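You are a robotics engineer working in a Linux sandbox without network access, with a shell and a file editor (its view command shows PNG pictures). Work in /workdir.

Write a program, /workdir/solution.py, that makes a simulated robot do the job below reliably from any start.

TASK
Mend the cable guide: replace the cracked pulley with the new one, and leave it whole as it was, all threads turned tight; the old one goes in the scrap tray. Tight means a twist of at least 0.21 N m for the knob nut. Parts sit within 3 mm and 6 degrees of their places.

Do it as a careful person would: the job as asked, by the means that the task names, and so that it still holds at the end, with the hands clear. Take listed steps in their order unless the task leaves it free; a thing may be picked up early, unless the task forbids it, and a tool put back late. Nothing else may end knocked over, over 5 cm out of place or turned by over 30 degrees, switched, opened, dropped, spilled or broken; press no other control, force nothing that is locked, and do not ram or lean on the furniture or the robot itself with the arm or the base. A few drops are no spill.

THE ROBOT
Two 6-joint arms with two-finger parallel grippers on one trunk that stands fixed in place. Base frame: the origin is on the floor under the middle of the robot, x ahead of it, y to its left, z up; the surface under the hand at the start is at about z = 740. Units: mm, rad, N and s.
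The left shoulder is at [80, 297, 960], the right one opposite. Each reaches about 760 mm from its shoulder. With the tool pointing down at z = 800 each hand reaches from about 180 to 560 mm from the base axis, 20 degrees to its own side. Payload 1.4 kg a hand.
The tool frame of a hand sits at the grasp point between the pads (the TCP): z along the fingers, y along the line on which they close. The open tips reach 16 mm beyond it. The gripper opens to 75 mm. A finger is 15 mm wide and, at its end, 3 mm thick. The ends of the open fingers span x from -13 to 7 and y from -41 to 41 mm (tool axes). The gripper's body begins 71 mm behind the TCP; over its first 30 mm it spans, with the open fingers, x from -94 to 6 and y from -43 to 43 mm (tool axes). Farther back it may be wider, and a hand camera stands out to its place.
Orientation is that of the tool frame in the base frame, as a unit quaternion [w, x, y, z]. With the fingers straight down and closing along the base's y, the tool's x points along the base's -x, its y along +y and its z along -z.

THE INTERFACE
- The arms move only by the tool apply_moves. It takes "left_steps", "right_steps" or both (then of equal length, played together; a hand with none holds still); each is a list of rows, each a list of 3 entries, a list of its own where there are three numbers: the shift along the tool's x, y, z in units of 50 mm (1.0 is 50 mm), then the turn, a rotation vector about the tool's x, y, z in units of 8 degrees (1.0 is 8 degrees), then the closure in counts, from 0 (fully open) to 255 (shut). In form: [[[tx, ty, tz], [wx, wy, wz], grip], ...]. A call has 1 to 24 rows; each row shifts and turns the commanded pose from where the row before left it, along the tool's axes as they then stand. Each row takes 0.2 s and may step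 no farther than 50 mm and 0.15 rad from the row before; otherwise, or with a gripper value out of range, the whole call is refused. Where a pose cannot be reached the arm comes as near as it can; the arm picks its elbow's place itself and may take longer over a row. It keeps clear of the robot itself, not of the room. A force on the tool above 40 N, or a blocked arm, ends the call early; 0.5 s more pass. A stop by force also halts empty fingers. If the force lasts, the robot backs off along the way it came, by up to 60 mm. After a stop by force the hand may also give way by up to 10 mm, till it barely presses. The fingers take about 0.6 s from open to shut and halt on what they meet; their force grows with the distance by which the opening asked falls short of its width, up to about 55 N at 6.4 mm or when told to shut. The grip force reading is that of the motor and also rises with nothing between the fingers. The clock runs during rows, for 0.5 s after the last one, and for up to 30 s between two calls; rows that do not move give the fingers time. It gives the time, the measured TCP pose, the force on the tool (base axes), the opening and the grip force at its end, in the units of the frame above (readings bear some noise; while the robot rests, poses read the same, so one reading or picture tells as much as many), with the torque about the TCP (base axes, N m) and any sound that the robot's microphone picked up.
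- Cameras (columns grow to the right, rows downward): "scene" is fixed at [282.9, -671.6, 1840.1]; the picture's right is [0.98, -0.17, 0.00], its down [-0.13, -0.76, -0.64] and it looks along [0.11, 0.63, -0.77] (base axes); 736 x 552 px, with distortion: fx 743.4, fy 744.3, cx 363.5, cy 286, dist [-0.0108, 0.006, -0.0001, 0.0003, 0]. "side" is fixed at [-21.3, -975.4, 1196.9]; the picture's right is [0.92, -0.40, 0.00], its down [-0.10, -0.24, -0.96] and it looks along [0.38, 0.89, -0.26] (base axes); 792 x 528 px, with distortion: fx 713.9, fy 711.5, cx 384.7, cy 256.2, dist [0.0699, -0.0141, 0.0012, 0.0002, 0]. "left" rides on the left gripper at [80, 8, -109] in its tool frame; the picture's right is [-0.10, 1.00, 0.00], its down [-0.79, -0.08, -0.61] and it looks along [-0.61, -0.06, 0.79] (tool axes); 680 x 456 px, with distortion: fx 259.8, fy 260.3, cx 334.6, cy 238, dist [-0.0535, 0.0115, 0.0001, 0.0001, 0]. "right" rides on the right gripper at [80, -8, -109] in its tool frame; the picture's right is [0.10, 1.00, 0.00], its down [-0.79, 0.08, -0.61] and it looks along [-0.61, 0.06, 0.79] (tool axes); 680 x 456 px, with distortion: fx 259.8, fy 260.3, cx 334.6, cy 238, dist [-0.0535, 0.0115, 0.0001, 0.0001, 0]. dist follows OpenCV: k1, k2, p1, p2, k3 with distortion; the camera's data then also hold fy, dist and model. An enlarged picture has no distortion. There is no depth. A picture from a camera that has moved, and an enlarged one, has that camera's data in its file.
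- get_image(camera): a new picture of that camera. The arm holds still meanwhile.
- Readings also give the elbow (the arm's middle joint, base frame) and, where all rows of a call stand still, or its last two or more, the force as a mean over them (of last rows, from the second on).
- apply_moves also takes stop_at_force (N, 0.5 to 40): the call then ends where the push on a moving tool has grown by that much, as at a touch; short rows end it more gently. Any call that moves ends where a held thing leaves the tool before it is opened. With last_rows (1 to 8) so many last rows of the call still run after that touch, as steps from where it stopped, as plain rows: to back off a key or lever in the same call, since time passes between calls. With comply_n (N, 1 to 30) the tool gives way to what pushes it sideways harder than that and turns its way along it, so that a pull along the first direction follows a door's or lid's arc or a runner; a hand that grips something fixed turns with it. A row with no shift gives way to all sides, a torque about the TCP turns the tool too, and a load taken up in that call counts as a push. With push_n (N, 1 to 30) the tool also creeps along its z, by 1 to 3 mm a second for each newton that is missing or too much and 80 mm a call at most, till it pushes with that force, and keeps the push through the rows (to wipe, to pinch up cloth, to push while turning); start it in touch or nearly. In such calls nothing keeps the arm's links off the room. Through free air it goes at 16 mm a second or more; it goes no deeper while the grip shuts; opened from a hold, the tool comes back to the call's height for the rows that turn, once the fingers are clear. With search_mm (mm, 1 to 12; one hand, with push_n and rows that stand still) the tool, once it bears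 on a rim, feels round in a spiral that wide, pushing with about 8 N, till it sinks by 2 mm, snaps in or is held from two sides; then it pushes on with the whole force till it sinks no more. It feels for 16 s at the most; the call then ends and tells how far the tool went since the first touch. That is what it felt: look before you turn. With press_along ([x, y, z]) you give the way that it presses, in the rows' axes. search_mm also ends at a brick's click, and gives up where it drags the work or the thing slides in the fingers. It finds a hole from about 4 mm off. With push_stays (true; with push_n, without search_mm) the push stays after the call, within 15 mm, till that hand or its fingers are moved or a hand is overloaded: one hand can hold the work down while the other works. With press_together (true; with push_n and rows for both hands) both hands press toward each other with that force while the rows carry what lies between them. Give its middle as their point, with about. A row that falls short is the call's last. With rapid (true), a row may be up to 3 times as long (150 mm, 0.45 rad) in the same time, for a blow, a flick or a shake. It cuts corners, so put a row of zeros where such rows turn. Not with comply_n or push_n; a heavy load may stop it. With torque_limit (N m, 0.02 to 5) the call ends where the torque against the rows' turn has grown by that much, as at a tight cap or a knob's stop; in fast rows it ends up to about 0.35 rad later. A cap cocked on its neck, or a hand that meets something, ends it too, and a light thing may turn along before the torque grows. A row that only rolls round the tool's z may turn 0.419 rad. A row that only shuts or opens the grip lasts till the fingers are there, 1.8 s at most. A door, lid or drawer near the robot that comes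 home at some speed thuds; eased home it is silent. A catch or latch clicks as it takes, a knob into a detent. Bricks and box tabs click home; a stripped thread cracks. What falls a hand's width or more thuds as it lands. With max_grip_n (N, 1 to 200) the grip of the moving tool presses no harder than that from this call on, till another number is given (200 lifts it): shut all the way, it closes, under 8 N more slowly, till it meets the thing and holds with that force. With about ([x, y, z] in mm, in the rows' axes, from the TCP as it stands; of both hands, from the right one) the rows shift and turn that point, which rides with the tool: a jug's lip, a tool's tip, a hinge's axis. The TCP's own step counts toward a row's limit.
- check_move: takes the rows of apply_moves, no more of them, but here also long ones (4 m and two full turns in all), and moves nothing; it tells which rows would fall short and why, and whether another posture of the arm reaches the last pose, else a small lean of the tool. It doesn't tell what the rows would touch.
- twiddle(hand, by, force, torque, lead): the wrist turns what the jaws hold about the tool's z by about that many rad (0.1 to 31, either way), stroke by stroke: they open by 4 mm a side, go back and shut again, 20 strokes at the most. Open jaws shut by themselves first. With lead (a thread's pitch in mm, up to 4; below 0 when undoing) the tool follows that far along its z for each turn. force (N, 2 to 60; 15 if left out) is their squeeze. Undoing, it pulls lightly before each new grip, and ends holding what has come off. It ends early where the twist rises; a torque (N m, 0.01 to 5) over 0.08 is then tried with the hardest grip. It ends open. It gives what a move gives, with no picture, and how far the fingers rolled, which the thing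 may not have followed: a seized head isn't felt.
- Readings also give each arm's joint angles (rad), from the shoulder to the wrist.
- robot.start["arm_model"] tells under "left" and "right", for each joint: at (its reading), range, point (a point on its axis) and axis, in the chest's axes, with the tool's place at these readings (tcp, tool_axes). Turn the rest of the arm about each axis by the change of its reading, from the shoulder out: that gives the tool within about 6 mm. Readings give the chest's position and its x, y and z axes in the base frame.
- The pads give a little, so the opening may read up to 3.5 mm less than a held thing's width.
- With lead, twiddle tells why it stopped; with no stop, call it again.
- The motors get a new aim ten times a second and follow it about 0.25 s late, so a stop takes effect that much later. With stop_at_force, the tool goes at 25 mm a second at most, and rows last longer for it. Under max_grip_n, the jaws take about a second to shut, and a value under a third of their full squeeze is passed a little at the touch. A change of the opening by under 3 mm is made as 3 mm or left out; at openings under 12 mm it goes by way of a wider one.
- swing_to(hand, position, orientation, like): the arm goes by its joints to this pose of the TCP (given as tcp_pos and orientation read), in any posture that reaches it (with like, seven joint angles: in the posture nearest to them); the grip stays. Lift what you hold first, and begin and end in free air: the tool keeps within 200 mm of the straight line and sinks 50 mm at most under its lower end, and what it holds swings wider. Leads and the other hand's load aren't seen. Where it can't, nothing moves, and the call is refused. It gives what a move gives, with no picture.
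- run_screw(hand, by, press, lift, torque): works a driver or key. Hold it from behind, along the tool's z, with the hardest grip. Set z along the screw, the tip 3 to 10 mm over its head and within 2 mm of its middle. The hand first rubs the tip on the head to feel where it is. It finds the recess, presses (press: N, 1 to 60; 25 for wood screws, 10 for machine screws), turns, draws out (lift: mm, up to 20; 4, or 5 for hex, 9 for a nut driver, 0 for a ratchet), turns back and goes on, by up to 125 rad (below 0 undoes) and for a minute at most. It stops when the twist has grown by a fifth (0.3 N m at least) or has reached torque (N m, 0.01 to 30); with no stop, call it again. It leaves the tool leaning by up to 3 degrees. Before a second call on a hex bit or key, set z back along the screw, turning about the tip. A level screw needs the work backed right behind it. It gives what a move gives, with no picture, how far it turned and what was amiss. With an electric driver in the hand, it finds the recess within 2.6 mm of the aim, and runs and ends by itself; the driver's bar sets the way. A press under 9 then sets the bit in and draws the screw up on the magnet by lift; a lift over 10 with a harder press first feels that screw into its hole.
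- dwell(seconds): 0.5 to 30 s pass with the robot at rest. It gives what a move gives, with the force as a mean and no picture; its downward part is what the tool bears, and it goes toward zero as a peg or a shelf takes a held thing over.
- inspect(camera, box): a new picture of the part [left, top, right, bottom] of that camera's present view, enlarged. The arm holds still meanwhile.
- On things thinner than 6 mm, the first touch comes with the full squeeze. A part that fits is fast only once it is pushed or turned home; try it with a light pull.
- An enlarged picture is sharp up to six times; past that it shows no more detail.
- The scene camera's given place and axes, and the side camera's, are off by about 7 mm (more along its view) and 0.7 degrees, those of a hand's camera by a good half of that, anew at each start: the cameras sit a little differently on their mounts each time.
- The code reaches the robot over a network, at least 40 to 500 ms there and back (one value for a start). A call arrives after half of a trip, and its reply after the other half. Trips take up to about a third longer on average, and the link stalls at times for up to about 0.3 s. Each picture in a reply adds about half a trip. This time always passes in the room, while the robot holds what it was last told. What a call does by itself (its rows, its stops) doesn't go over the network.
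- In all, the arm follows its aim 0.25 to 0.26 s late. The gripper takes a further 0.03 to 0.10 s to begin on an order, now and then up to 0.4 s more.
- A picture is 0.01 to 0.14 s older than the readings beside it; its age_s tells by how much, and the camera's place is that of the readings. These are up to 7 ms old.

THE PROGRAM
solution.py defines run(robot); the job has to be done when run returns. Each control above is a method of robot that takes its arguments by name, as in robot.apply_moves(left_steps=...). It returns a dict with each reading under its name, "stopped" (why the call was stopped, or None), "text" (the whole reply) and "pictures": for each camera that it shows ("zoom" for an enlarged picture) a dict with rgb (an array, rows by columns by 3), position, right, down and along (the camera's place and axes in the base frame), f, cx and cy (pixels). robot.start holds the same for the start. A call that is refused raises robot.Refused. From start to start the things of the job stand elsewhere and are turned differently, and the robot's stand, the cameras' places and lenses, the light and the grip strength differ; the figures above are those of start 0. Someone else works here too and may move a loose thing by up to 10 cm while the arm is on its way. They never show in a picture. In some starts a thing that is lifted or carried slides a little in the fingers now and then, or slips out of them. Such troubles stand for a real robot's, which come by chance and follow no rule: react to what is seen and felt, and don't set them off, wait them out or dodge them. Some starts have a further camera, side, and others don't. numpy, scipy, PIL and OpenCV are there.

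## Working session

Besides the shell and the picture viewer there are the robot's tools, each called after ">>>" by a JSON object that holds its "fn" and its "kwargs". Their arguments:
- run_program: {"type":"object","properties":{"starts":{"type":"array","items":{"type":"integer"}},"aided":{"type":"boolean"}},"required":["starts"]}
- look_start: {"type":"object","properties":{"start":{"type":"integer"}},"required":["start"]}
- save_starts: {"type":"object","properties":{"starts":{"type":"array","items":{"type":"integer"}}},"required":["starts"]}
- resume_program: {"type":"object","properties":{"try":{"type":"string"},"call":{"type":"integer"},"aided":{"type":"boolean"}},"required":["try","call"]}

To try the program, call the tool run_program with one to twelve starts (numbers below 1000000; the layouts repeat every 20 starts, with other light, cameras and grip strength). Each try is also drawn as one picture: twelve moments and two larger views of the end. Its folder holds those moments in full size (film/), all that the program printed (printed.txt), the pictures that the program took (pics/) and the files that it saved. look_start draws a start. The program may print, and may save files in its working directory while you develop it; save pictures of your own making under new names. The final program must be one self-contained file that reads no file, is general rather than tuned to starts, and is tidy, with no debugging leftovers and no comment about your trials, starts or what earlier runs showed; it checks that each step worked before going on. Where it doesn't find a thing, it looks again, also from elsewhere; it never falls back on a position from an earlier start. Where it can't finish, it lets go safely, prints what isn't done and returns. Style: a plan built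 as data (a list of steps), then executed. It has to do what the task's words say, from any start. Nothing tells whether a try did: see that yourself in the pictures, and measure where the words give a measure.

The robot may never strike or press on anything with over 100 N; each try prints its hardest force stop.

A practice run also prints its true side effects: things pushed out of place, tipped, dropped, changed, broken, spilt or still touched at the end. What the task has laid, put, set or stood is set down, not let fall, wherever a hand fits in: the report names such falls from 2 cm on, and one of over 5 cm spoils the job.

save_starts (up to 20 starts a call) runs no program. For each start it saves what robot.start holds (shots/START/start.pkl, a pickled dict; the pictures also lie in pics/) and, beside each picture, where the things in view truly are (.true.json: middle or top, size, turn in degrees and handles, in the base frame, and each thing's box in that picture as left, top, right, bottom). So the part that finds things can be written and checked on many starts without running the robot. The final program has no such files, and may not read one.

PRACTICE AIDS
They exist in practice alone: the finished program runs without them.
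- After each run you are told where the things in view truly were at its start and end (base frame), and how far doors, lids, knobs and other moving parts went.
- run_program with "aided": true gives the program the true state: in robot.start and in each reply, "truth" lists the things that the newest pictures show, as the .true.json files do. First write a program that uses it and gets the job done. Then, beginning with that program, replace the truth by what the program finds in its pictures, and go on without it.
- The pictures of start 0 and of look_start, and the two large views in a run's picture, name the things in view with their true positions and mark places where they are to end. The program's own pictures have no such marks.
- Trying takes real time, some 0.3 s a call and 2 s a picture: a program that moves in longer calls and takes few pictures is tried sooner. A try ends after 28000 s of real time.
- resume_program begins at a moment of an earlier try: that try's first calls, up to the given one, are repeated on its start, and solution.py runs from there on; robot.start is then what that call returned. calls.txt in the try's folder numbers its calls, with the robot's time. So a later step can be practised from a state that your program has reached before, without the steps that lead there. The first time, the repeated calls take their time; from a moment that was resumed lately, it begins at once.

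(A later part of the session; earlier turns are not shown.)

```bash
cd /workdir; sed -n '/ 15[0-9]  *0 STEP/,/ 230 /p' runs/026_start49/log.txt | grep -vE " look |align" | cut -c1-165 | sed -E 's/ F \[.*//; s/; the comm.*//' | head -42
```

```text
 158    0 STEP 5 unscrew left nut wall 662
 162    0   gauge left nut 0.77 112 [0.1 0.2 7.7] tilt 0.1 yaw 56
 167  348   !! apply_moves stopped in row 10 (left hand): the held thing left the tool
 167  348   TROUBLE stopped in row 10 (left hand): the held thing left the tool
 175    0   gauge left nut 0.78 111 [-0.2  0.1  8.2] tilt 0.4 yaw -19
 180  374   !! apply_moves stopped in row 9 (left hand): the held thing left the tool
 180  374   TROUBLE stopped in row 9 (left hand): the held thing left the tool
 188    0   gauge left nut 0.77 111 [-0.2  0.2  8. ] tilt 0.2 yaw 52
 192  400   !! apply_moves stopped in row 10 (left hand): the held thing left the tool
 192  400   TROUBLE stopped in row 10 (left hand): the held thing left the tool
 200    0   gauge left nut 0.79 112 [ 0.1 -0.1  8.1] tilt 0.3 yaw -16
 205  426   !! apply_moves stopped in row 9 (left hand): the held thing left the tool
 205  426   TROUBLE stopped in row 9 (left hand): the held thing left the tool
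 213    0   gauge left nut 0.77 112 [0.1 0.  8. ] tilt 0.1 yaw -21
 217  452   stroke 0 run 8.6 28.2 [-0.08  0.05  0.11] [332.0, 71.0, 817.0] -34.0 1
 219  456   pull [ 0.4 -0.2  1.6] [ 0.  -0.2 -5.6] [332.0, 71.0, 822.0] -34.0 1
 221    0   gauge left nut 0.84 95 [-0.  -0.3 15.4] tilt 0.5 yaw -35
 223    0   load left nut 0.82 95 [ 2.4  0.1 19.7] [-0.3 -0.3  0.1] [-0.   0.2 -0. ] 28.2
 223    0 STEP 6 set_aside left nut wall 881
 223    0   carry [98. 97. 97. 97. 97. 97. 97. 93. 86. 81. 74. 60. 46. 41. 37. 33. 38.]
 228    0 DROP left nut from [ 3. 64. 76.] -> [32.0, 182.0, 8.0] tilt 180 [1.0, -56.0, 54.0] tilt 0
 228    0   TROUBLE chaos
 235    0   gauge left nut 0.13 106 [0.4 0.3 0.3] tilt 0.6 yaw -16
 238    0   sight left nut [(0.66, array([359., 194.])), (0.56, array([354., 193.])), (0.27, array([359., 190.])), (0.24, array([355., 189.]))]
 241    0   locate left nut 0.70 112 [359.4 195.5 748.8] tilt 0.2 like 0.93 (-0.95, 0.36)
 245    0   locate left nut 0.68 112 [359.8 195.7 747.9] tilt 0.5 like 0.84 (-1.08, 0.35)
 248    0   locate left nut 0.68 112 [359.7 195.6 747.7] tilt 0.6 like 0.70 (-1.23, 0.32)
 252  510   at grasp [ 0.2 -0.4 -0.7]
 255    0   load left nut 0.64 97 [ 2.4  0.  23.7] [-0.3  0.1  0.1] [-0.1 -0.   0. ] 28.2
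 255    0   carry [37. 37. 37. 37. 42.]
 260    0 DROP left nut from [ 35. 183.  14.] -> [33.0, 182.0, 8.0] tilt 180 [1.0, -56.0, 54.0] tilt 0
 260    0   TROUBLE chaos
 267    0   sight left nut [(0.45, array([359., 200.])), (0.39, array([328.,  75.])), (0.36, array([328.,  80.])), (0.33, array([356., 196.]))]
 270    0   locate left nut 0.71 112 [360.7 196.  749.1] tilt 0.2 like 0.86 (-1.06, 0.35)
 274    0   locate left nut 0.67 112 [361.3 195.8 747.9] tilt 0.5 like 0.69 (-1.27, 0.35)
 277    0   locate left nut 0.68 112 [361.3 195.7 747.7] tilt 0.6 like 0.58 (-1.39, 0.32)
 282  559   at grasp [-0.  -0.  -0.8]
 285    0   load left nut 0.63 97 [ 2.7 -0.  23.6] [-0.2  0.1  0.2] [-0.1 -0.1 -0.1] 28.2
 285    0   carry [40. 37. 37. 37. 42.]
 290    0 DROP left nut from [ 22. 159.  10.] -> [1.0, -56.0, 54.0] tilt 0 [31.0, 150.0, 8.0] tilt 180
 290    0   TROUBLE chaos
 297    0   sight left nut [(0.42, array([328.,  76.])), (0.37, array([358., 164.])), (0.37, array([325.,  73.])), (0.27, array([358., 168.]))]
```

```bash
cd /workdir; awk '$1>=408 && $1<=450' runs/026_start47/log.txt | cut -c1-165; echo; awk '$1>=255 && $1<=290' runs/026_start46/log.txt | cut -c1-165; echo;  awk '$1>=230 && $1<=280' runs/026_start50/log.txt | grep -v " look" | cut -c1-165
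```

```text
 408    0 DROP cover bar from [-53. -44.  55.] -> [-70.0, -40.0, 4.0] tilt 0
 408    0   TROUBLE chaos
 414    0   look 0.74 559 [-0.3  0.1  0.2] [-0.2  0.1 -0.1] [0.9 0.9 0.7]
 415    0   sight cover bar [(0.92, array([261.,  32.])), (0.59, array([261.,  47.])), (0.52, array([260.,  17.])), (0.5, array([262.,  63.]))]
 417    0   look 0.72 432 [-0.6  0.6 -0.5] [-0.1 -0.1 -0.1] [0.6 0.6 0.7]
 418    0   locate cover bar 0.89 274 [260.7  31.4 753. ] tilt 0.3 like 0.91 (0.02, 0.44)
 422    0   look 0.73 424 [ 1.  -0.4 -0.3] [-0.3  0.1 -0. ] [0.3 0.4 0.5]
 423    0   locate cover bar 0.83 240 [260.6  32.7 752.3] tilt 0.3 like 0.95 (0.12, 0.44)
 425    0   look 0.77 305 [ 0.6  0.9 -0.2] [-0.5  0.1 -0.2] [0.3 0.4 0.5]
 426    0   locate cover bar 0.84 226 [260.6  32.7 751.8] tilt 0.6 like 0.95 (0.14, 0.45)
 431  913   at grasp [ 1.6  1.6 -6.6]
 431  913   TROUBLE the fingers do not get round the cover bar
 437    0   look 0.80 337 [-1.   0.2  0.1] [-0.1  0.1  0.2] [0.3 0.4 0.6]
 438    0   locate cover bar 0.85 226 [260.5  32.4 751.4] tilt 0.6 like 0.93 (0.07, 0.44)
 440    0   look 0.76 288 [ 0.1 -0.3  0.4] [-0.1  0.  -0. ] [0.3 0.4 0.6]
 441    0   locate cover bar 0.85 226 [260.5  32.5 751.7] tilt 0.6 like 0.91 (0.01, 0.44)
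 446  936   at grasp [ 0.   0.8 -7.4]
 446  936   TROUBLE the fingers do not get round the cover bar

 255    0 DROP collar from [-22. -57.  77.] -> [-26.0, -56.0, 13.0] tilt 0
 255    0   TROUBLE chaos
 261    0   look 0.80 451 [0.6 0.5 1.4] [-0.1 -0.2 -0.1] [0.9 0.8 0.9]
 262    0   sight collar [(0.93, array([ 410., -111.])), (0.53, array([ 409., -115.])), (0.49, array([ 406., -112.])), (0.42, array([ 414., -111.]))]
 264    0   look 0.72 414 [-0.3  0.4 -0.2] [ 0.1  0.2 -0. ] [0.6 0.3 0.7]
 265    0   locate collar 0.26 108 [ 407.6 -125.1  753.2] tilt 12.1 like 0.00 (-0.5, 0.31)
 267    0   look 0.71 532 [ 1.3 -0.3 -1.2] [0.5 0.2 0.1] [0.4 0.4 0.6]
 268    0   locate collar 0.40 11 [ 407.2 -125.9  751.1] tilt 0.0 like 0.00 (-0.61, 0.29)
 270    0   look 0.72 427 [-0.6  0.4  0.8] [-0.2 -0.  -0.1] [0.6 0.4 0.7]
 271    0   locate collar 0.22 133 [ 403.8 -127.7  759.8] tilt 2.7 like 0.00 (-0.47, 0.29)
 273    0   look 0.70 530 [ 0.7 -0.2 -0.9] [0.3 0.1 0.2] [0.4 0.4 0.6]
 274    0   locate collar 0.20 128 [ 421.2 -140.7  753.5] tilt 3.8 like 0.02 (-0.44, 0.1)
 276    0   look 0.75 489 [-1.9  0.6  0.6] [-0.2 -0.1 -0.3] [0.9 1.  0.9]
 277    0   sight collar [(0.76, array([ 412., -112.])), (0.7, array([ 409., -115.])), (0.6, array([ 408., -111.])), (0.26, array([ 413., -116.]))]
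 279    0   look 0.73 447 [ 1.  -1.2  0.2] [-0.3  0.  -0.3] [0.6 0.4 0.7]
 280    0   locate collar 0.23 127 [ 401.8 -126.2  757.5] tilt 2.7 like 0.00 (-0.41, 0.26)
 282    0   look 0.73 530 [-0.2  1.7 -0.9] [0.3 0.2 0.3] [0.4 0.4 0.6]
 283    0   locate collar 0.29 25 [ 407.2 -126.4  751. ] tilt 0.1 like 0.00 (-0.51, 0.3)
 285    0   look 0.72 421 [-0.8  0.3  0.6] [-0.3 -0.1 -0.1] [0.6 0.4 0.7]
 286    0   locate collar 0.54 13 [ 407.1 -126.7  751. ] tilt 0.0 like 0.00 (-0.52, 0.32)
 288    0   look 0.72 533 [ 0.9 -0.6 -0.9] [0.3 0.1 0. ] [0.4 0.4 0.6]
 289    0   locate collar 0.27 56 [ 420.3 -141.3  749.3] tilt 8.9 like 0.11 (-0.52, -0.07)

 230    0 DROP cover bar from [-32.   0.  73.] -> [-78.0, -4.0, 4.0] tilt 180
 230    0   TROUBLE chaos
 237    0   sight cover bar [(0.86, array([299.,  40.])), (0.6, array([294.,  62.])), (0.59, array([300.,  25.])), (0.54, array([303.,  11.]))]
 240    0   locate cover bar 0.83 272 [298.6  40.5 752.4] tilt 0.1 like 0.92 (0.07, 0.45)
 246    0   locate cover bar 0.86 226 [297.9  41.4 751.6] tilt 0.7 like 0.98 (0.39, 0.37)
 249    0   locate cover bar 0.83 226 [297.9  41.2 751.8] tilt 0.7 like 0.97 (0.14, 0.38)
 254  534   at grasp [-0.8 -1.1 -7.1]
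 254  534   TROUBLE the fingers do not get round the cover bar
 261    0   locate cover bar 0.87 226 [297.9  41.3 751.6] tilt 0.9 like 0.99 (0.25, 0.37)
 264    0   locate cover bar 0.84 226 [297.9  41.3 751.8] tilt 0.7 like 0.82 (-0.07, 0.32)
 269  555   at grasp [ 1.9  3.2 -1.4]
 272    0   load cover bar 0.82 186 [-1.8  0.  18.5] [-0.1  0.2 -0.2] [-0.1  0.2 -0.1] 33.0
 272    0   carry [41. 34. 37.]
 275    0   load cover bar 0.82 186 [-1.9  0.1 18.5] [-0.  0. -0.] [0. 0. 0.] 33.0
 277  566   set down [-1.9 -4.   0.6]
 280    0   locate cover bar 0.88 226 [277.7  46.7 751.7] tilt 0.6 like 0.99 (0.37, 0.37)
```

```bash
cd /workdir; awk '$1>=163 && $1<=200' runs/026_start43/log.txt | grep -v " look" | cut -c1-150 | head -12; grep -A7 "^== 167 " runs/026_start49/texts.txt | cut -c1-200; grep -A7 "^== 166 " runs/026_start49/texts.txt | cut -c1-200; python3 - <<'EOF'
import cv2,numpy as np,glob
def g(r,n):
    im=cv2.imread(f'runs/{r}/pics/{n:03d}_zoom.png'); return cv2.resize(im,(510,342))
import re
def find(r,pat,lo):
    for l in open(f'runs/{r}/log.txt'):
        if int(l.split()[0])>lo and pat in l: yield int(l.split()[0])
a=list(find('026_start49','locate',230))[:2]; b=list(find('026_start43','locate',163))[:2]; c=[265,268]
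print(a,b)
cv2.imwrite('pics/a.png',np.vstack([np.hstack([g('026_start49',a[0]),g('026_start43',b[0]),g('026_start46',c[0])]),np.hstack([g('026_start49',a[1]),g('026_start43',b[1]),g('026_start46',c[1])])]))
EOF
```

```text
 163    0 DROP left nut from [ 2. 79. 77.] -> [-33.0, 150.0, 12.0] tilt 44 [0.0, -56.0, 54.0] tilt 0
 163    0   TROUBLE chaos
 170    0   sight left nut [(0.36, array([394., 173.])), (0.26, array([391., 170.])), (0.23, array([398., 170.])), (0.21, array([395.,  90.]))]
 173    0   locate left nut 0.21 112 [378.5 178.5 753.6] tilt 21.2 like 0.09 (-1.12, -0.06)
 176    0   locate left nut 0.27 104 [399.1 178.6 752.6] tilt 25.5 like 0.63 (-1.23, 0.27)
 179    0   locate left nut 0.16 112 [386.7 171.2 751.7] tilt 0.0 like 0.09 (-1.12, -0.07)
 182    0   locate left nut 0.31 107 [399.1 177.9 752.2] tilt 22.5 like 0.72 (-1.1, 0.28)
 185    0   sight left nut [(0.45, array([390., 173.])), (0.44, array([395., 174.])), (0.29, array([394., 170.])), (0.28, array([399., 174.]))]
 188    0   locate left nut 0.20 112 [391.9 173.5 745. ] tilt 14.6 like 0.16 (-1.28, 0.02)
 191    0   locate left nut 0.30 110 [393.7 172.9 757.8] tilt 12.4 like 0.66 (-1.12, 0.25)
 194    0   locate left nut 0.19 113 [378.5 177.8 752.7] tilt 24.7 like 0.12 (-1.26, -0.01)
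 197    0   locate left nut 0.31 109 [391.7 170.5 761.1] tilt 7.3 like 0.64 (-1.18, 0.26)
== 167 {'left_steps': 16, 'rapid': True} time_s: 347.9
left_tcp_pos: [350.6, 63.1, 829.3]
left_orientation: [0.139, 0.038, 0.99, -0.013]
left_ft_force: [-0.6, 1.1, -0.5]
left_wrist_torque: [-0.05, 0.04, 0.0]
left_finger_gap: 0.0
left_grasp_force: 40.3
left_joint angles: [0.684, 0.445, 0.0, 1.885, 0.571, 1.717, 0.59]
== 166 {'left_steps': 3, 'max_grip_n': 25} time_s: 344.6
left_tcp_pos: [333.5, 70.8, 828.1]
left_orientation: [0.031, 0.937, 0.335, -0.091]
left_ft_force: [2.0, -1.3, 0.5]
left_mean force: [1.3, -0.74, 0.14]
left_wrist_torque: [0.07, 0.07, -0.04]
left_finger_gap: 28.3
left_grasp_force: 24.3
[241, 245] [173, 176][ WARN:0@0.019] global loadsave.cpp:275 findDecoder imread_('runs/026_start49/pics/241_zoom.png'): can't open/read file: check file path/integrity
Traceback (most recent call last):
  File "<stdin>", line 10, in <module>
  File "<stdin>", line 3, in g
cv2.error: OpenCV(4.12.0) /io/opencv/modules/imgproc/src/resize.cpp:4208: error: (-215:Assertion failed) !ssize.empty() in function 'resize'
```

View /workdir/pics/a.png

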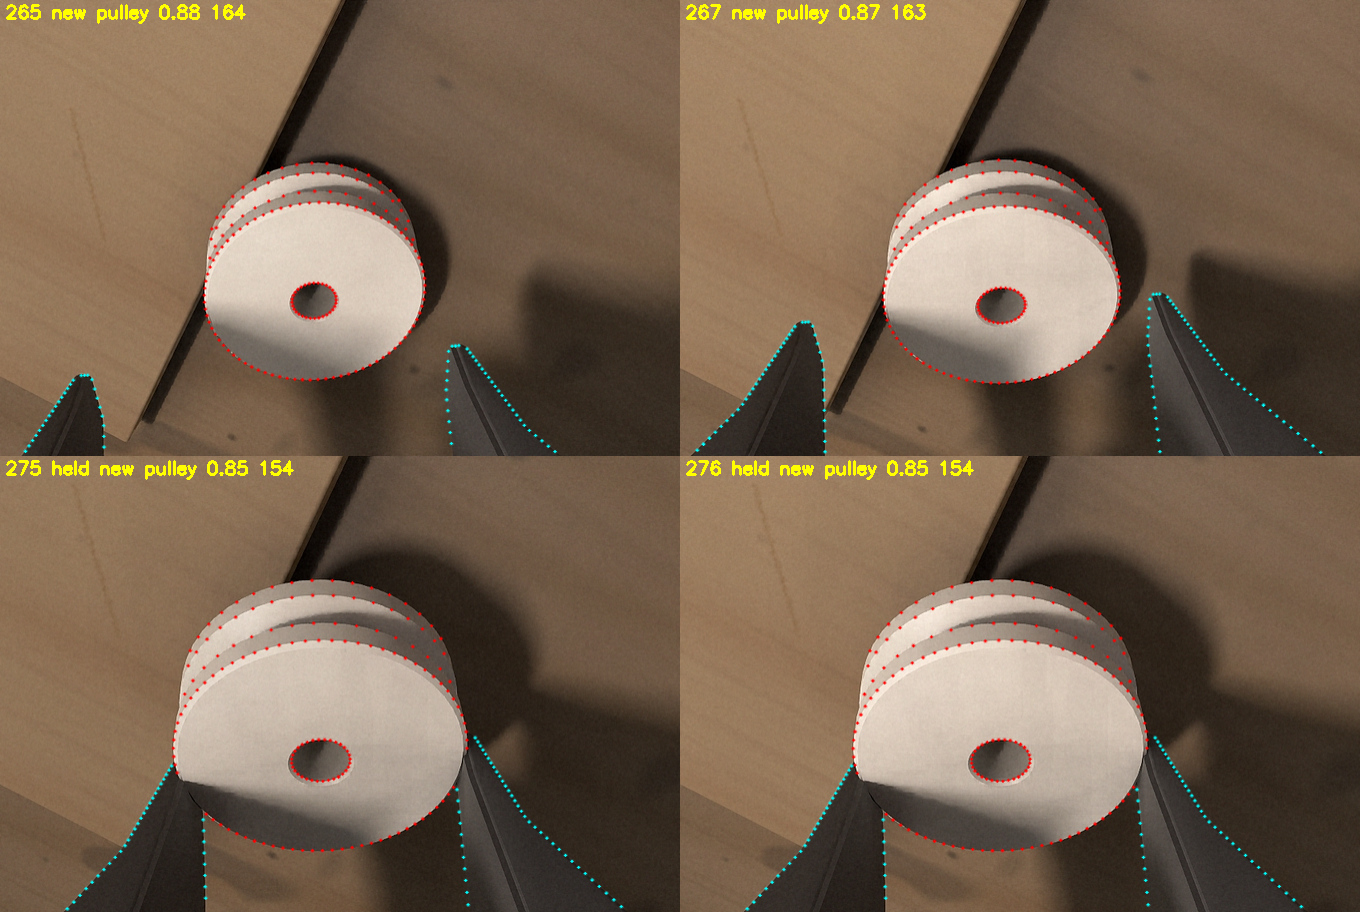

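```bash
cd /workdir/dev; wc -l *.py; cat cfg.json; echo '{}' > cfg.json; cat geom.py vision.py
```

```text
    19 an1.py
   324 arm.py
   222 arm_old.py
   275 arm_v2.py
     8 build.py
    31 cal.py
   348 cell.py
   319 cell_v1.py
   335 cell_v2.py
    26 chaos.py
    17 dbg.py
    69 devmain.py
    35 e1.py
    28 e2.py
    24 e3.py
     4 e4.py
    28 e5.py
     9 e6.py
     5 ed.py
    83 geom.py
   631 job.py
   412 job_v1.py
   549 job_v2.py
    38 kin.py
    14 lags.py
    14 mont.py
    31 ov.py
    27 p1.py
   132 p2.py
     9 p3.py
    16 p4.py
    90 shapes.py
    53 t1.py
    30 t10.py
    13 t11.py
    16 t12.py
     3 t13.py
    13 t14.py
    16 t15.py
    14 t16.py
    17 t17.py
    30 t2.py
    46 t3.py
    39 t4.py
    31 t5.py
    20 t6.py
    38 t7.py
    38 t7b.py
    38 t7c.py
     8 t8.py
    12 t9.py
   388 vision.py
    37 x1.py
    47 x2.py
    51 x3.py
    56 x4.py
  5226 total
{"exec":"/workdir/dev/e6.py"}
import copy
import math
from collections import namedtuple
from contextlib import suppress

import cv2
import numpy as np
from scipy.spatial.transform import Rotation

# ---------------------------------------------------------------- geometry

DEG = math.pi / 180
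UP = np.array([0.0, 0.0, 1.0])


def rot(vector):
    return cv2.Rodrigues(np.asarray(vector, float))[0]


def rotvec(matrix):
    return Rotation.from_matrix(matrix).as_rotvec()


def nearest_rotation(matrix):
    return Rotation.from_matrix(matrix).as_matrix()


def pose(position=(0, 0, 0), axes=None):
    out = np.eye(4)
    out[:3, 3] = position
    if axes is not None:
        out[:3, :3] = axes
    return out


def flat(x, y, z, yaw=0.0):
    """An upright pose."""
    return pose((x, y, z), rot(UP * yaw))


def inv(T):
    return pose(-T[:3, :3].T @ T[:3, 3], T[:3, :3].T)


def apply(T, points):
    return np.asarray(points, float) @ T[:3, :3].T + T[:3, 3]


def shifted(T, offset):
    return pose(T[:3, 3] + offset, T[:3, :3])


def yaw_of(T):
    return math.atan2(T[1, 0] - T[0, 1], T[0, 0] + T[1, 1])


def heading_of(tool):
    """The yaw of a tool that points down."""
    return math.atan2(-tool[0, 1], tool[1, 1])


def tilt_of(T):
    return math.acos(np.clip(T[2, 2], -1, 1))


def wrap(angle, period=2 * math.pi):
    return (angle + period / 2) % period - period / 2


def norm(vector):
    return float(np.linalg.norm(vector))


def turn_between(a, b):
    """The shortest rotation that takes direction a to direction b."""
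    axis = np.cross(a, b)
    return rot(axis / (norm(axis) + 1e-12) * math.atan2(norm(axis), a @ b))


def downward(yaw=0.0, lean=0.0):
    """Tool axes, fingers down; a positive lean tips the wrist over to the camera's side."""
    return rot(UP * yaw) @ np.diag([-1.0, 1.0, -1.0]) @ rot((0, -lean, 0))

from geom import *  # DEV

# ---------------------------------------------------------------- shapes

ANY, GREEN, RED = 0, 1, 2  # the kind of contrast that an edge is known by


def box_outline(half_x, half_y, radius, step):
    """Points and outward normals round a box with rounded corners (a disc, if all are equal)."""
    points, normals = [], []
    core = np.array([half_x - radius, half_y - radius])
    for quarter, sign in enumerate([(1, 1), (-1, 1), (-1, -1), (1, -1)]):
        corner = core * sign
        count = max(int(round(radius * math.pi / 2 / step)), 4 if radius > 1 else 0)
        for angle in (quarter + (np.arange(count) + 0.5) / max(count, 1)) * math.pi / 2:
            normals.append((math.cos(angle), math.sin(angle)))
            points.append(corner + radius * np.array(normals[-1]))
        angle = (quarter + 1) * math.pi / 2
        out = np.array([math.cos(angle), math.sin(angle)])
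        length = 2 * core[quarter % 2]
        count = int(round(length / step))
        for run in (np.arange(count) + 0.5) / max(count, 1) * length:
            normals.append(out)
            points.append(corner + radius * out + run * np.array([-out[1], out[0]]))
    return np.array(points), np.array(normals)


def circle(radius, step=1.5):
    return box_outline(radius, radius, radius, step)


def star_outline(harmonics, count=60):
    """Points and outward normals round a five-lobed knob, one lobe along x."""
    angle = np.arange(count) * 2 * math.pi / count
    radius = sum(a * np.cos(5 * k * angle) for k, a in enumerate(harmonics))
    slope = sum(-5 * k * a * np.sin(5 * k * angle) for k, a in enumerate(harmonics))
    out = np.c_[np.cos(angle), np.sin(angle)]
    normals = out - (slope / radius)[:, None] * np.c_[-out[:, 1], out[:, 0]]
    return out * radius[:, None], normals / np.linalg.norm(normals, axis=1)[:, None]


class Shape:
    """A part as a camera sees it: rims, upright round walls, and blocks that hide things."""

    def __init__(self):
        self.points = np.zeros((0, 3))
        self.tangents = np.zeros((0, 3))
        self.normals = np.zeros((0, 3))
        self.facing = np.zeros((0, 3))
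        self.kinds = np.zeros(0, int)
        self.walls = []
        self.blocks = []
        self.fringe = 0.0  # how far the part may stand out beyond its blocks

    def rim(self, outline, z, at=(0, 0), side=0, kind=ANY):
        """A level edge; with side = 1 (or -1) it shows only where its outer (inner) wall does."""
        points, normals = outline
        count = len(points)
        normals = np.c_[normals, np.zeros(count)]
        self.points = np.r_[self.points, np.c_[points + at, np.full(count, z)]]
        self.tangents = np.r_[self.tangents, np.cross(UP, normals)]
        self.normals = np.r_[self.normals, normals]
        self.facing = np.r_[self.facing, normals * side if side else np.tile(UP, (count, 1))]
        self.kinds = np.r_[self.kinds, np.full(count, kind)]
        return self

    def block(self, half_x, half_y, radius, low, high, at=(0, 0)):
        self.blocks.append((np.array(at, float), np.array([half_x, half_y]) - radius, radius, low, high))
        return self

    def pillar(self, radius, low, high, at=(0, 0)):
        self.walls.append((np.array(at, float), radius, np.arange(low + 1, high - 0.5, 2.0)))
        return self.block(radius, radius, radius, low, high, at)

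    def edges(self, eye):
        """The edge points that face an eye at this place: points, tangents, normals, kinds."""
        sight = eye - self.points
        shown = (self.facing * sight).sum(1) > 0.12 * np.linalg.norm(sight, axis=1)
        parts = [(self.points[shown], self.tangents[shown], self.normals[shown], self.kinds[shown])]
        for at, radius, heights in self.walls:
            way = eye[:2] - at
            if norm(way) < radius + 0.15 * eye[2]:
                continue
            for sign in (1, -1):
                angle = math.atan2(way[1], way[0]) + sign * math.acos(radius / norm(way))
                out = np.tile([math.cos(angle), math.sin(angle), 0], (len(heights), 1))
                parts.append((out * radius + np.r_[at, 0] + heights[:, None] * UP,
                              out * 0 + UP, out, np.full(len(heights), ANY)))
        return [np.concatenate(column) for column in zip(*parts)]

    def hides(self, points, eye, margin):
        """Which points lie behind this shape, grown by the margin, as seen from the eye."""
        hidden = np.zeros(len(points), bool)
        margin += self.fringe * (margin > 0)
        sight = eye - points
        run = sight[:, :2] / np.maximum(sight[:, 2:], 1e-3)
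        for at, core, radius, low, high in self.blocks:
            near = np.maximum(low - points[:, 2], 0.3)
            far = high - points[:, 2]
            start = points[:, :2] - at
            if core.any():
                rises = near[:, None] + (far - near)[:, None] * np.linspace(0, 1, 5)
            else:
                closest = -(start * run).sum(1) / ((run * run).sum(1) + 1e-9)
                rises = np.clip(closest, near, np.maximum(near, far))[:, None]
            place = np.abs(start[:, None] + rises[:, :, None] * run[:, None]) - core
            outside = np.linalg.norm(np.maximum(place, 0), axis=2) + np.minimum(place.max(2), 0)
            hidden |= (far > near) & (outside.min(1) < radius + margin)
        return hidden

    def distance(self, points, floor=None):
        """How far each point is from this shape; with a floor, as seen from above what rises over it."""
        nearest = np.full(len(points), np.inf)
        for at, core, radius, low, high in self.blocks:
            place = np.abs(points[:, :2] - at) - core
            across = np.linalg.norm(np.maximum(place, 0), axis=1) + np.minimum(place.max(1), 0)
            if floor is None:
                above = np.maximum(low - points[:, 2], points[:, 2] - high)
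            else:
                above = -np.inf if high > floor else np.inf
            nearest = np.minimum(nearest, np.maximum(across - radius - self.fringe, above))
        return nearest


class Fingers:
    """The two fingers at an opening, in the tool's axes, as the hand's camera sees them."""

    OUTER = np.array([[7.0, 3.05, 15.3], [7.5, 7.25, -11.5], [7.5, 23.2, -50.0]])
    INNER = np.array([[7.0, 0.0, 16.0], [-4.1, 0.0, 16.0], [-17.3, 0.0, 1.0], [-24.5, 0.0, -8.5]])
    TIP = np.array([[7.0, 0.3, 16.0], [7.0, 2.2, 16.0]])

    def __init__(self, gap):
        self.gap = gap

    def edges(self, eye):
        points, tangents = [], []
        for line, step in ((self.OUTER, 1.5), (self.INNER, 2.0), (self.TIP, 0.5)):
            for a, b in zip(line, line[1:]):
                count = int(norm(b - a) / step)
                for sign in (1, -1):
                    mirror = np.array([1, sign, 1])
                    along = (np.arange(count)[:, None] + 0.5) / count
                    points.append((a + along * (b - a) + (0, self.gap / 2, 0)) * mirror)
                    tangents.append(np.tile((b - a) / norm(b - a) * mirror, (count, 1)))
        points, tangents = np.concatenate(points), np.concatenate(tangents)
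        return points, tangents, np.cross(tangents, eye - points) / 150, np.full(len(points), ANY)

    def hides(self, points, eye, margin):
        if margin < 0:
            return np.zeros(len(points), bool)
        margin += 0.8
        sight = points - eye
        front = eye + sight * ((7 - eye[0]) / np.minimum(sight[:, :1], -1e-3))
        beyond = np.abs(front[:, 1]) - self.gap / 2
        thickness = np.interp(-front[:, 2], -self.OUTER[:, 2], self.OUTER[:, 1])
        by_front = (front[:, 2] < 16 + margin) & (beyond > -margin) & (beyond < thickness + margin)
        wall = np.sign(sight[:, 1:2]) * self.gap / 2
        side = eye + sight * ((wall - eye[1]) / (sight[:, 1:2] + 1e-9))
        depth = np.minimum(16, 20.5 + 1.1 * side[:, 0])
        by_side = (np.abs(points[:, 1]) > self.gap / 2 - margin) & (side[:, 0] < 7) \
            & (side[:, 2] < depth + 3 * margin)
        return (points[:, 0] < 7 + margin) & (by_front | by_side | (front[:, 2] < -57))


# ---------------------------------------------------------------- pictures

class View:
    """A picture without distortion, with the camera's pose as the robot reads it."""

    def __init__(self, picture):
        rgb = np.ascontiguousarray(picture["rgb"])
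        self.f = float(picture["f"])
        self.centre = np.array([picture["cx"], picture["cy"]], float)
        self.usable = np.ones(rgb.shape[:2], np.uint8)
        if "dist" in picture:
            given = np.array([[self.f, 0, self.centre[0]],
                              [0, picture.get("fy", self.f), self.centre[1]], [0, 0, 1]])
            wanted = given.copy()
            wanted[1, 1] = self.f
            lens = np.array(picture["dist"], float)
            rgb = cv2.undistort(rgb, given, lens, None, wanted)
            self.usable = cv2.undistort(self.usable, given, lens, None, wanted)
        self.rgb = rgb
        self.smooth = cv2.GaussianBlur(rgb.astype(np.float32), (0, 0), 0.7)
        axes = np.array([picture["right"], picture["down"], picture["along"]]).T
        self.pose = pose(picture["position"], nearest_rotation(axes))

    def reduced(self, f):
        """The same picture with fewer pixels, at a focal length of f if that is shorter."""
        if f > 0.8 * self.f:
            return self
        view, scale = copy.copy(self), f / self.f
        small = cv2.resize(self.rgb, None, fx=scale, fy=scale, interpolation=cv2.INTER_AREA)
        view.f, view.centre, view.rgb = f, (self.centre + 0.5) * scale - 0.5, small
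        view.smooth = cv2.GaussianBlur(small.astype(np.float32), (0, 0), 0.6)
        view.usable = cv2.resize(self.usable, small.shape[1::-1], interpolation=cv2.INTER_NEAREST)
        return view

    def project(self, points):
        """Pixels of points given in the camera's axes."""
        return self.centre + self.f * points[..., :2] / np.maximum(points[..., 2:], 1.0)

    def box_round(self, points, margin):
        """A box of the picture's own proportions round points given in the camera's axes."""
        size = np.array(self.usable.shape[::-1], float)
        pixels = np.clip(self.project(points), 0, size)
        low, high = pixels.min(0) - margin, pixels.max(0) + margin
        half = size / 2 * np.clip(((high - low) / size).max(), 1 / 6, 1)
        middle = np.clip((low + high) / 2, half, size - half)
        return [int(value) for value in np.r_[middle - half, middle + half]]

    def shows(self, pixels, border=3):
        height, width = self.usable.shape
        column, row = np.rint(np.clip(pixels, -1e4, 1e4)).astype(int).T
        inside = (column >= border) & (row >= border) & (column < width - border) & (row < height - border)
        return inside & (self.usable[np.clip(row, 0, height - 1), np.clip(column, 0, width - 1)] > 0)

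    def sample(self, pixels):
        pixels = pixels.astype(np.float32)
        return cv2.remap(self.smooth, pixels[..., 0], pixels[..., 1], cv2.INTER_LINEAR,
                         borderMode=cv2.BORDER_REPLICATE)

    def colour_at(self, points):
        """The usual colour at those of some points (in the camera's axes) that the picture shows."""
        pixels = self.project(points)
        shown = self.shows(pixels)
        return np.median(self.sample((pixels[shown] if shown.any() else pixels)[None])[0], axis=0)


def visible_edges(view, shape, T, others=()):
    """The shape's edge points in sight at pose T (camera axes): points, pixels, normals, kinds."""
    eye = inv(T)[:3, 3]
    points, tangents, normals, kinds = shape.edges(eye)
    seen = apply(T, points)
    pixels = view.project(seen)
    keep = view.shows(pixels) & (seen[:, 2] > 20) & ~shape.hides(points, eye, -0.05)
    for other, place in others:
        back = inv(place)
        keep &= ~other.hides(apply(back, seen), back[:3, 3], 0.7)
    along = view.project(apply(T, points + 0.1 * tangents)) - pixels
    across = np.c_[along[:, 1], -along[:, 0]] / (np.linalg.norm(along, axis=1)[:, None] + 1e-9)
    outward = view.project(apply(T, points + 0.1 * normals)) - pixels
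    across *= np.where((across * outward).sum(1) < 0, -1, 1)[:, None]
    return points[keep], pixels[keep], across[keep], kinds[keep]


def tint(colours, kind):
    red, green, blue = np.moveaxis(colours, -1, 0)
    return ((green - red) if kind == GREEN else (red - green)) / (red + green + 16)


def edge_candidates(view, pixels, across, kinds, reach):
    """For each point, the offsets of the strongest edges across it, and their strengths (0 to 1)."""
    steps = np.arange(-reach - 2, reach + 3)
    line = pixels[:, None] + steps[None, :, None] * across[:, None]
    along = np.c_[-across[:, 1], across[:, 0]][:, None]
    colours = sum(view.sample(line + shift * along) for shift in (-1.2, 0, 1.2)) / 3
    change = np.linalg.norm(colours[:, 2:] - colours[:, :-2], axis=2)
    contrast = change / (np.linalg.norm(colours[:, 1:-1], axis=2) + 40)
    fit = np.ones_like(contrast)
    for kind in (GREEN, RED):
        chosen = kinds == kind
        shade = cv2.blur(tint(colours, kind), (3, 1))[chosen]
        padded = np.pad(shade, ((0, 0), (1, 1)), "edge")
        fit[chosen] = np.clip((padded[:, :-4] - padded[:, 4:]) / 0.05, 0.15, 1.5)
    before, here, after = change[:, :-2], change[:, 1:-1], change[:, 2:]
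    peak = (here > before) & (here >= after)
    offsets = steps[2:-2] + 0.5 * (before - after) / np.minimum(before - 2 * here + after, -1e-6)
    strength = peak * (fit * contrast ** 2 / (contrast ** 2 + 0.06 ** 2))[:, 1:-1]
    best = np.argsort(-strength, axis=1)[:, :5]
    return np.take_along_axis(offsets, best, 1), np.take_along_axis(strength, best, 1)


COARSE, FINE = 2.0, 5.0  # pixels to the millimetre
Fit = namedtuple("Fit", "pose score count covariance")


def fit_shape(view, shape, guess, spread, others=(), reach=8, start=None):
    """Fits a shape's edges to a picture.

    Poses are in camera axes; spread holds the guess's six uncertainties (mm, rad, the shape's
    own axes). The score is the share of the edge points in sight that found an edge.
    """
    T = (guess if start is None else start).copy()
    prior = np.diag(1 / np.asarray(spread, float) ** 2)
    for span, widths in ((reach, (reach / 2, reach / 2, reach / 3, reach / 4)),
                         (max(reach // 2, 4), (2.0, 1.5, 1.2)), (3, (1.0, 0.8, 0.8))):
        points, pixels, across, kinds = visible_edges(view, shape, T, others)
        count = len(points)
        if count < 10:
            return Fit(T, 0.0, count, np.linalg.inv(prior))
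        offsets, strengths = edge_candidates(view, pixels, across, kinds, span)
        for width in widths:
            seen = apply(T, points)
            misses = offsets - ((view.project(seen) - pixels) * across).sum(1)[:, None]
            likely = strengths * np.exp(-0.5 * (misses / width) ** 2)
            total = likely.sum(1)
            target = (likely * misses).sum(1) / (total + 1e-9)
            weight = total / (total + 0.15) / (2 * width) ** 2
            slope = np.c_[across, -(across * seen[:, :2]).sum(1) / seen[:, 2]] * (view.f / seen[:, 2:])
            slope = slope @ T[:3, :3]
            J = np.c_[slope, np.cross(points, slope)]
            away = inv(T) @ guess
            covariance = np.linalg.inv(J.T @ (J * weight[:, None]) + prior)
            step = covariance @ (J.T @ (weight * target) + prior @ np.r_[away[:3, 3], rotvec(away[:3, :3])])
            T = T @ pose(step[:3], rot(step[3:]))
    return Fit(T, float(np.minimum(likely.max(1), 1).mean()), count, covariance)


def merit(fit):
    return fit.score * fit.count ** 0.3


def preferred(expected, others):
    """The best of the fits that keep to what is expected, unless another is clearly better."""
    usual, other = max(expected, key=merit), max(others, key=merit)
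    return other if merit(other) > 1.07 * merit(usual) else usual


def best_fit(view, shape, guess, spread, others=(), tries=8, enough=0.8, middle=0.0):
    """fit_shape from several starts, each scattered about the best so far, and from coarse to fine."""
    random = np.random.default_rng(1)
    distance = norm(apply(guess, UP * middle))
    coarse, fine = view.reduced(COARSE * distance), view.reduced(FINE * distance)
    scatter = np.minimum(spread, (1.5, 1.5, 2.0, 0.03, 0.03, 0.1 if spread[5] > 0.2 else 0.02))
    lift = pose(UP * middle)
    best = fit_shape(fine, shape, guess, spread, others)
    start = guess
    for attempt in range(tries):
        if attempt % 2 == 0 and coarse is not view:
            start = fit_shape(coarse, shape, guess, spread, others, start=start).pose
        best = max(best, fit_shape(fine, shape, guess, spread, others, start=start), key=merit)
        if attempt >= tries // 3 and best.score > enough:
            break
        step = random.normal(size=6) * scatter
        start = best.pose @ lift @ pose(step[:3], rot(step[3:])) @ inv(lift)
    return best


def find_outline(view, plane, outline, radius, yaws=(0.0,), kind=ANY, others=(), count=4):
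    """Where a flat outline lies in a plane (its pose in camera axes), within a radius of its origin.

    Gives the best few places as (score, x, y, yaw).
    """
    points, normals = outline
    size = float(np.linalg.norm(points, axis=1).max())
    cell = max(0.8, size / 45, radius / 220)
    half = int((radius + size) / cell) + 3
    line = np.arange(-half, half + 1) * cell
    grid = np.stack([*np.meshgrid(line, line), np.zeros((len(line), len(line)))], -1)
    seen = apply(plane, grid)
    pixels = view.project(seen)
    valid = view.shows(pixels.reshape(-1, 2)).reshape(grid.shape[:2]) & (seen[..., 2] > 20)
    coarse = seen[::3, ::3]
    for other, place in others:
        back = inv(place)
        hidden = other.hides(apply(back, coarse.reshape(-1, 3)), back[:3, 3], 1.0).reshape(coarse.shape[:2])
        valid &= ~np.kron(hidden, np.ones((3, 3), bool))[:len(line), :len(line)]
    colours = cv2.GaussianBlur(view.sample(pixels), (0, 0), 1.0)
    layers = np.log(colours + 25) if kind == ANY else 3 * tint(colours, kind)[..., None]
    dx, dy = (cv2.Sobel(layers, cv2.CV_32F, *order, scale=1 / 8).reshape(layers.shape) for order in ((1, 0), (0, 1)))
    energy = (dx * dx + dy * dy).sum(2) + 0.03 ** 2
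    if kind == ANY:
        field = [(dx * dx - dy * dy).sum(2) / energy, (2 * dx * dy).sum(2) / energy]
    else:
        field = [-dx[..., 0] / np.sqrt(energy), -dy[..., 0] / np.sqrt(energy)]
    field = [cv2.GaussianBlur((layer * valid).astype(np.float32), (0, 0), 0.8) for layer in field]
    reach = int(size / cell) + 2
    scores = []
    for yaw in yaws:
        turn = rot(UP * yaw)[:2, :2]
        column, row = (np.rint(points @ turn.T / cell).astype(int) + reach).T
        angle = (np.arctan2(normals[:, 1], normals[:, 0]) + yaw) * (2 if kind == ANY else 1)
        total = 0
        for layer, wave in zip(field, (np.cos(angle), np.sin(angle))):
            template = np.zeros((2 * reach + 1,) * 2, np.float32)
            np.add.at(template, (row, column), wave / len(points))
            total = total + cv2.filter2D(layer, -1, template, borderType=cv2.BORDER_CONSTANT)
        scores.append(total)
    which, score = np.argmax(scores, 0), np.max(scores, 0)
    score[np.hypot(grid[..., 0], grid[..., 1]) > radius] = -1
    places = []
    while len(places) < count and score.max() > 0.08:
        row, column = np.unravel_index(score.argmax(), score.shape)
        places.append((float(score[row, column]), line[column], line[row], yaws[which[row, column]]))
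        score[np.hypot(grid[..., 0] - line[column], grid[..., 1] - line[row]) < max(4, size / 5)] = -1
    return places
```

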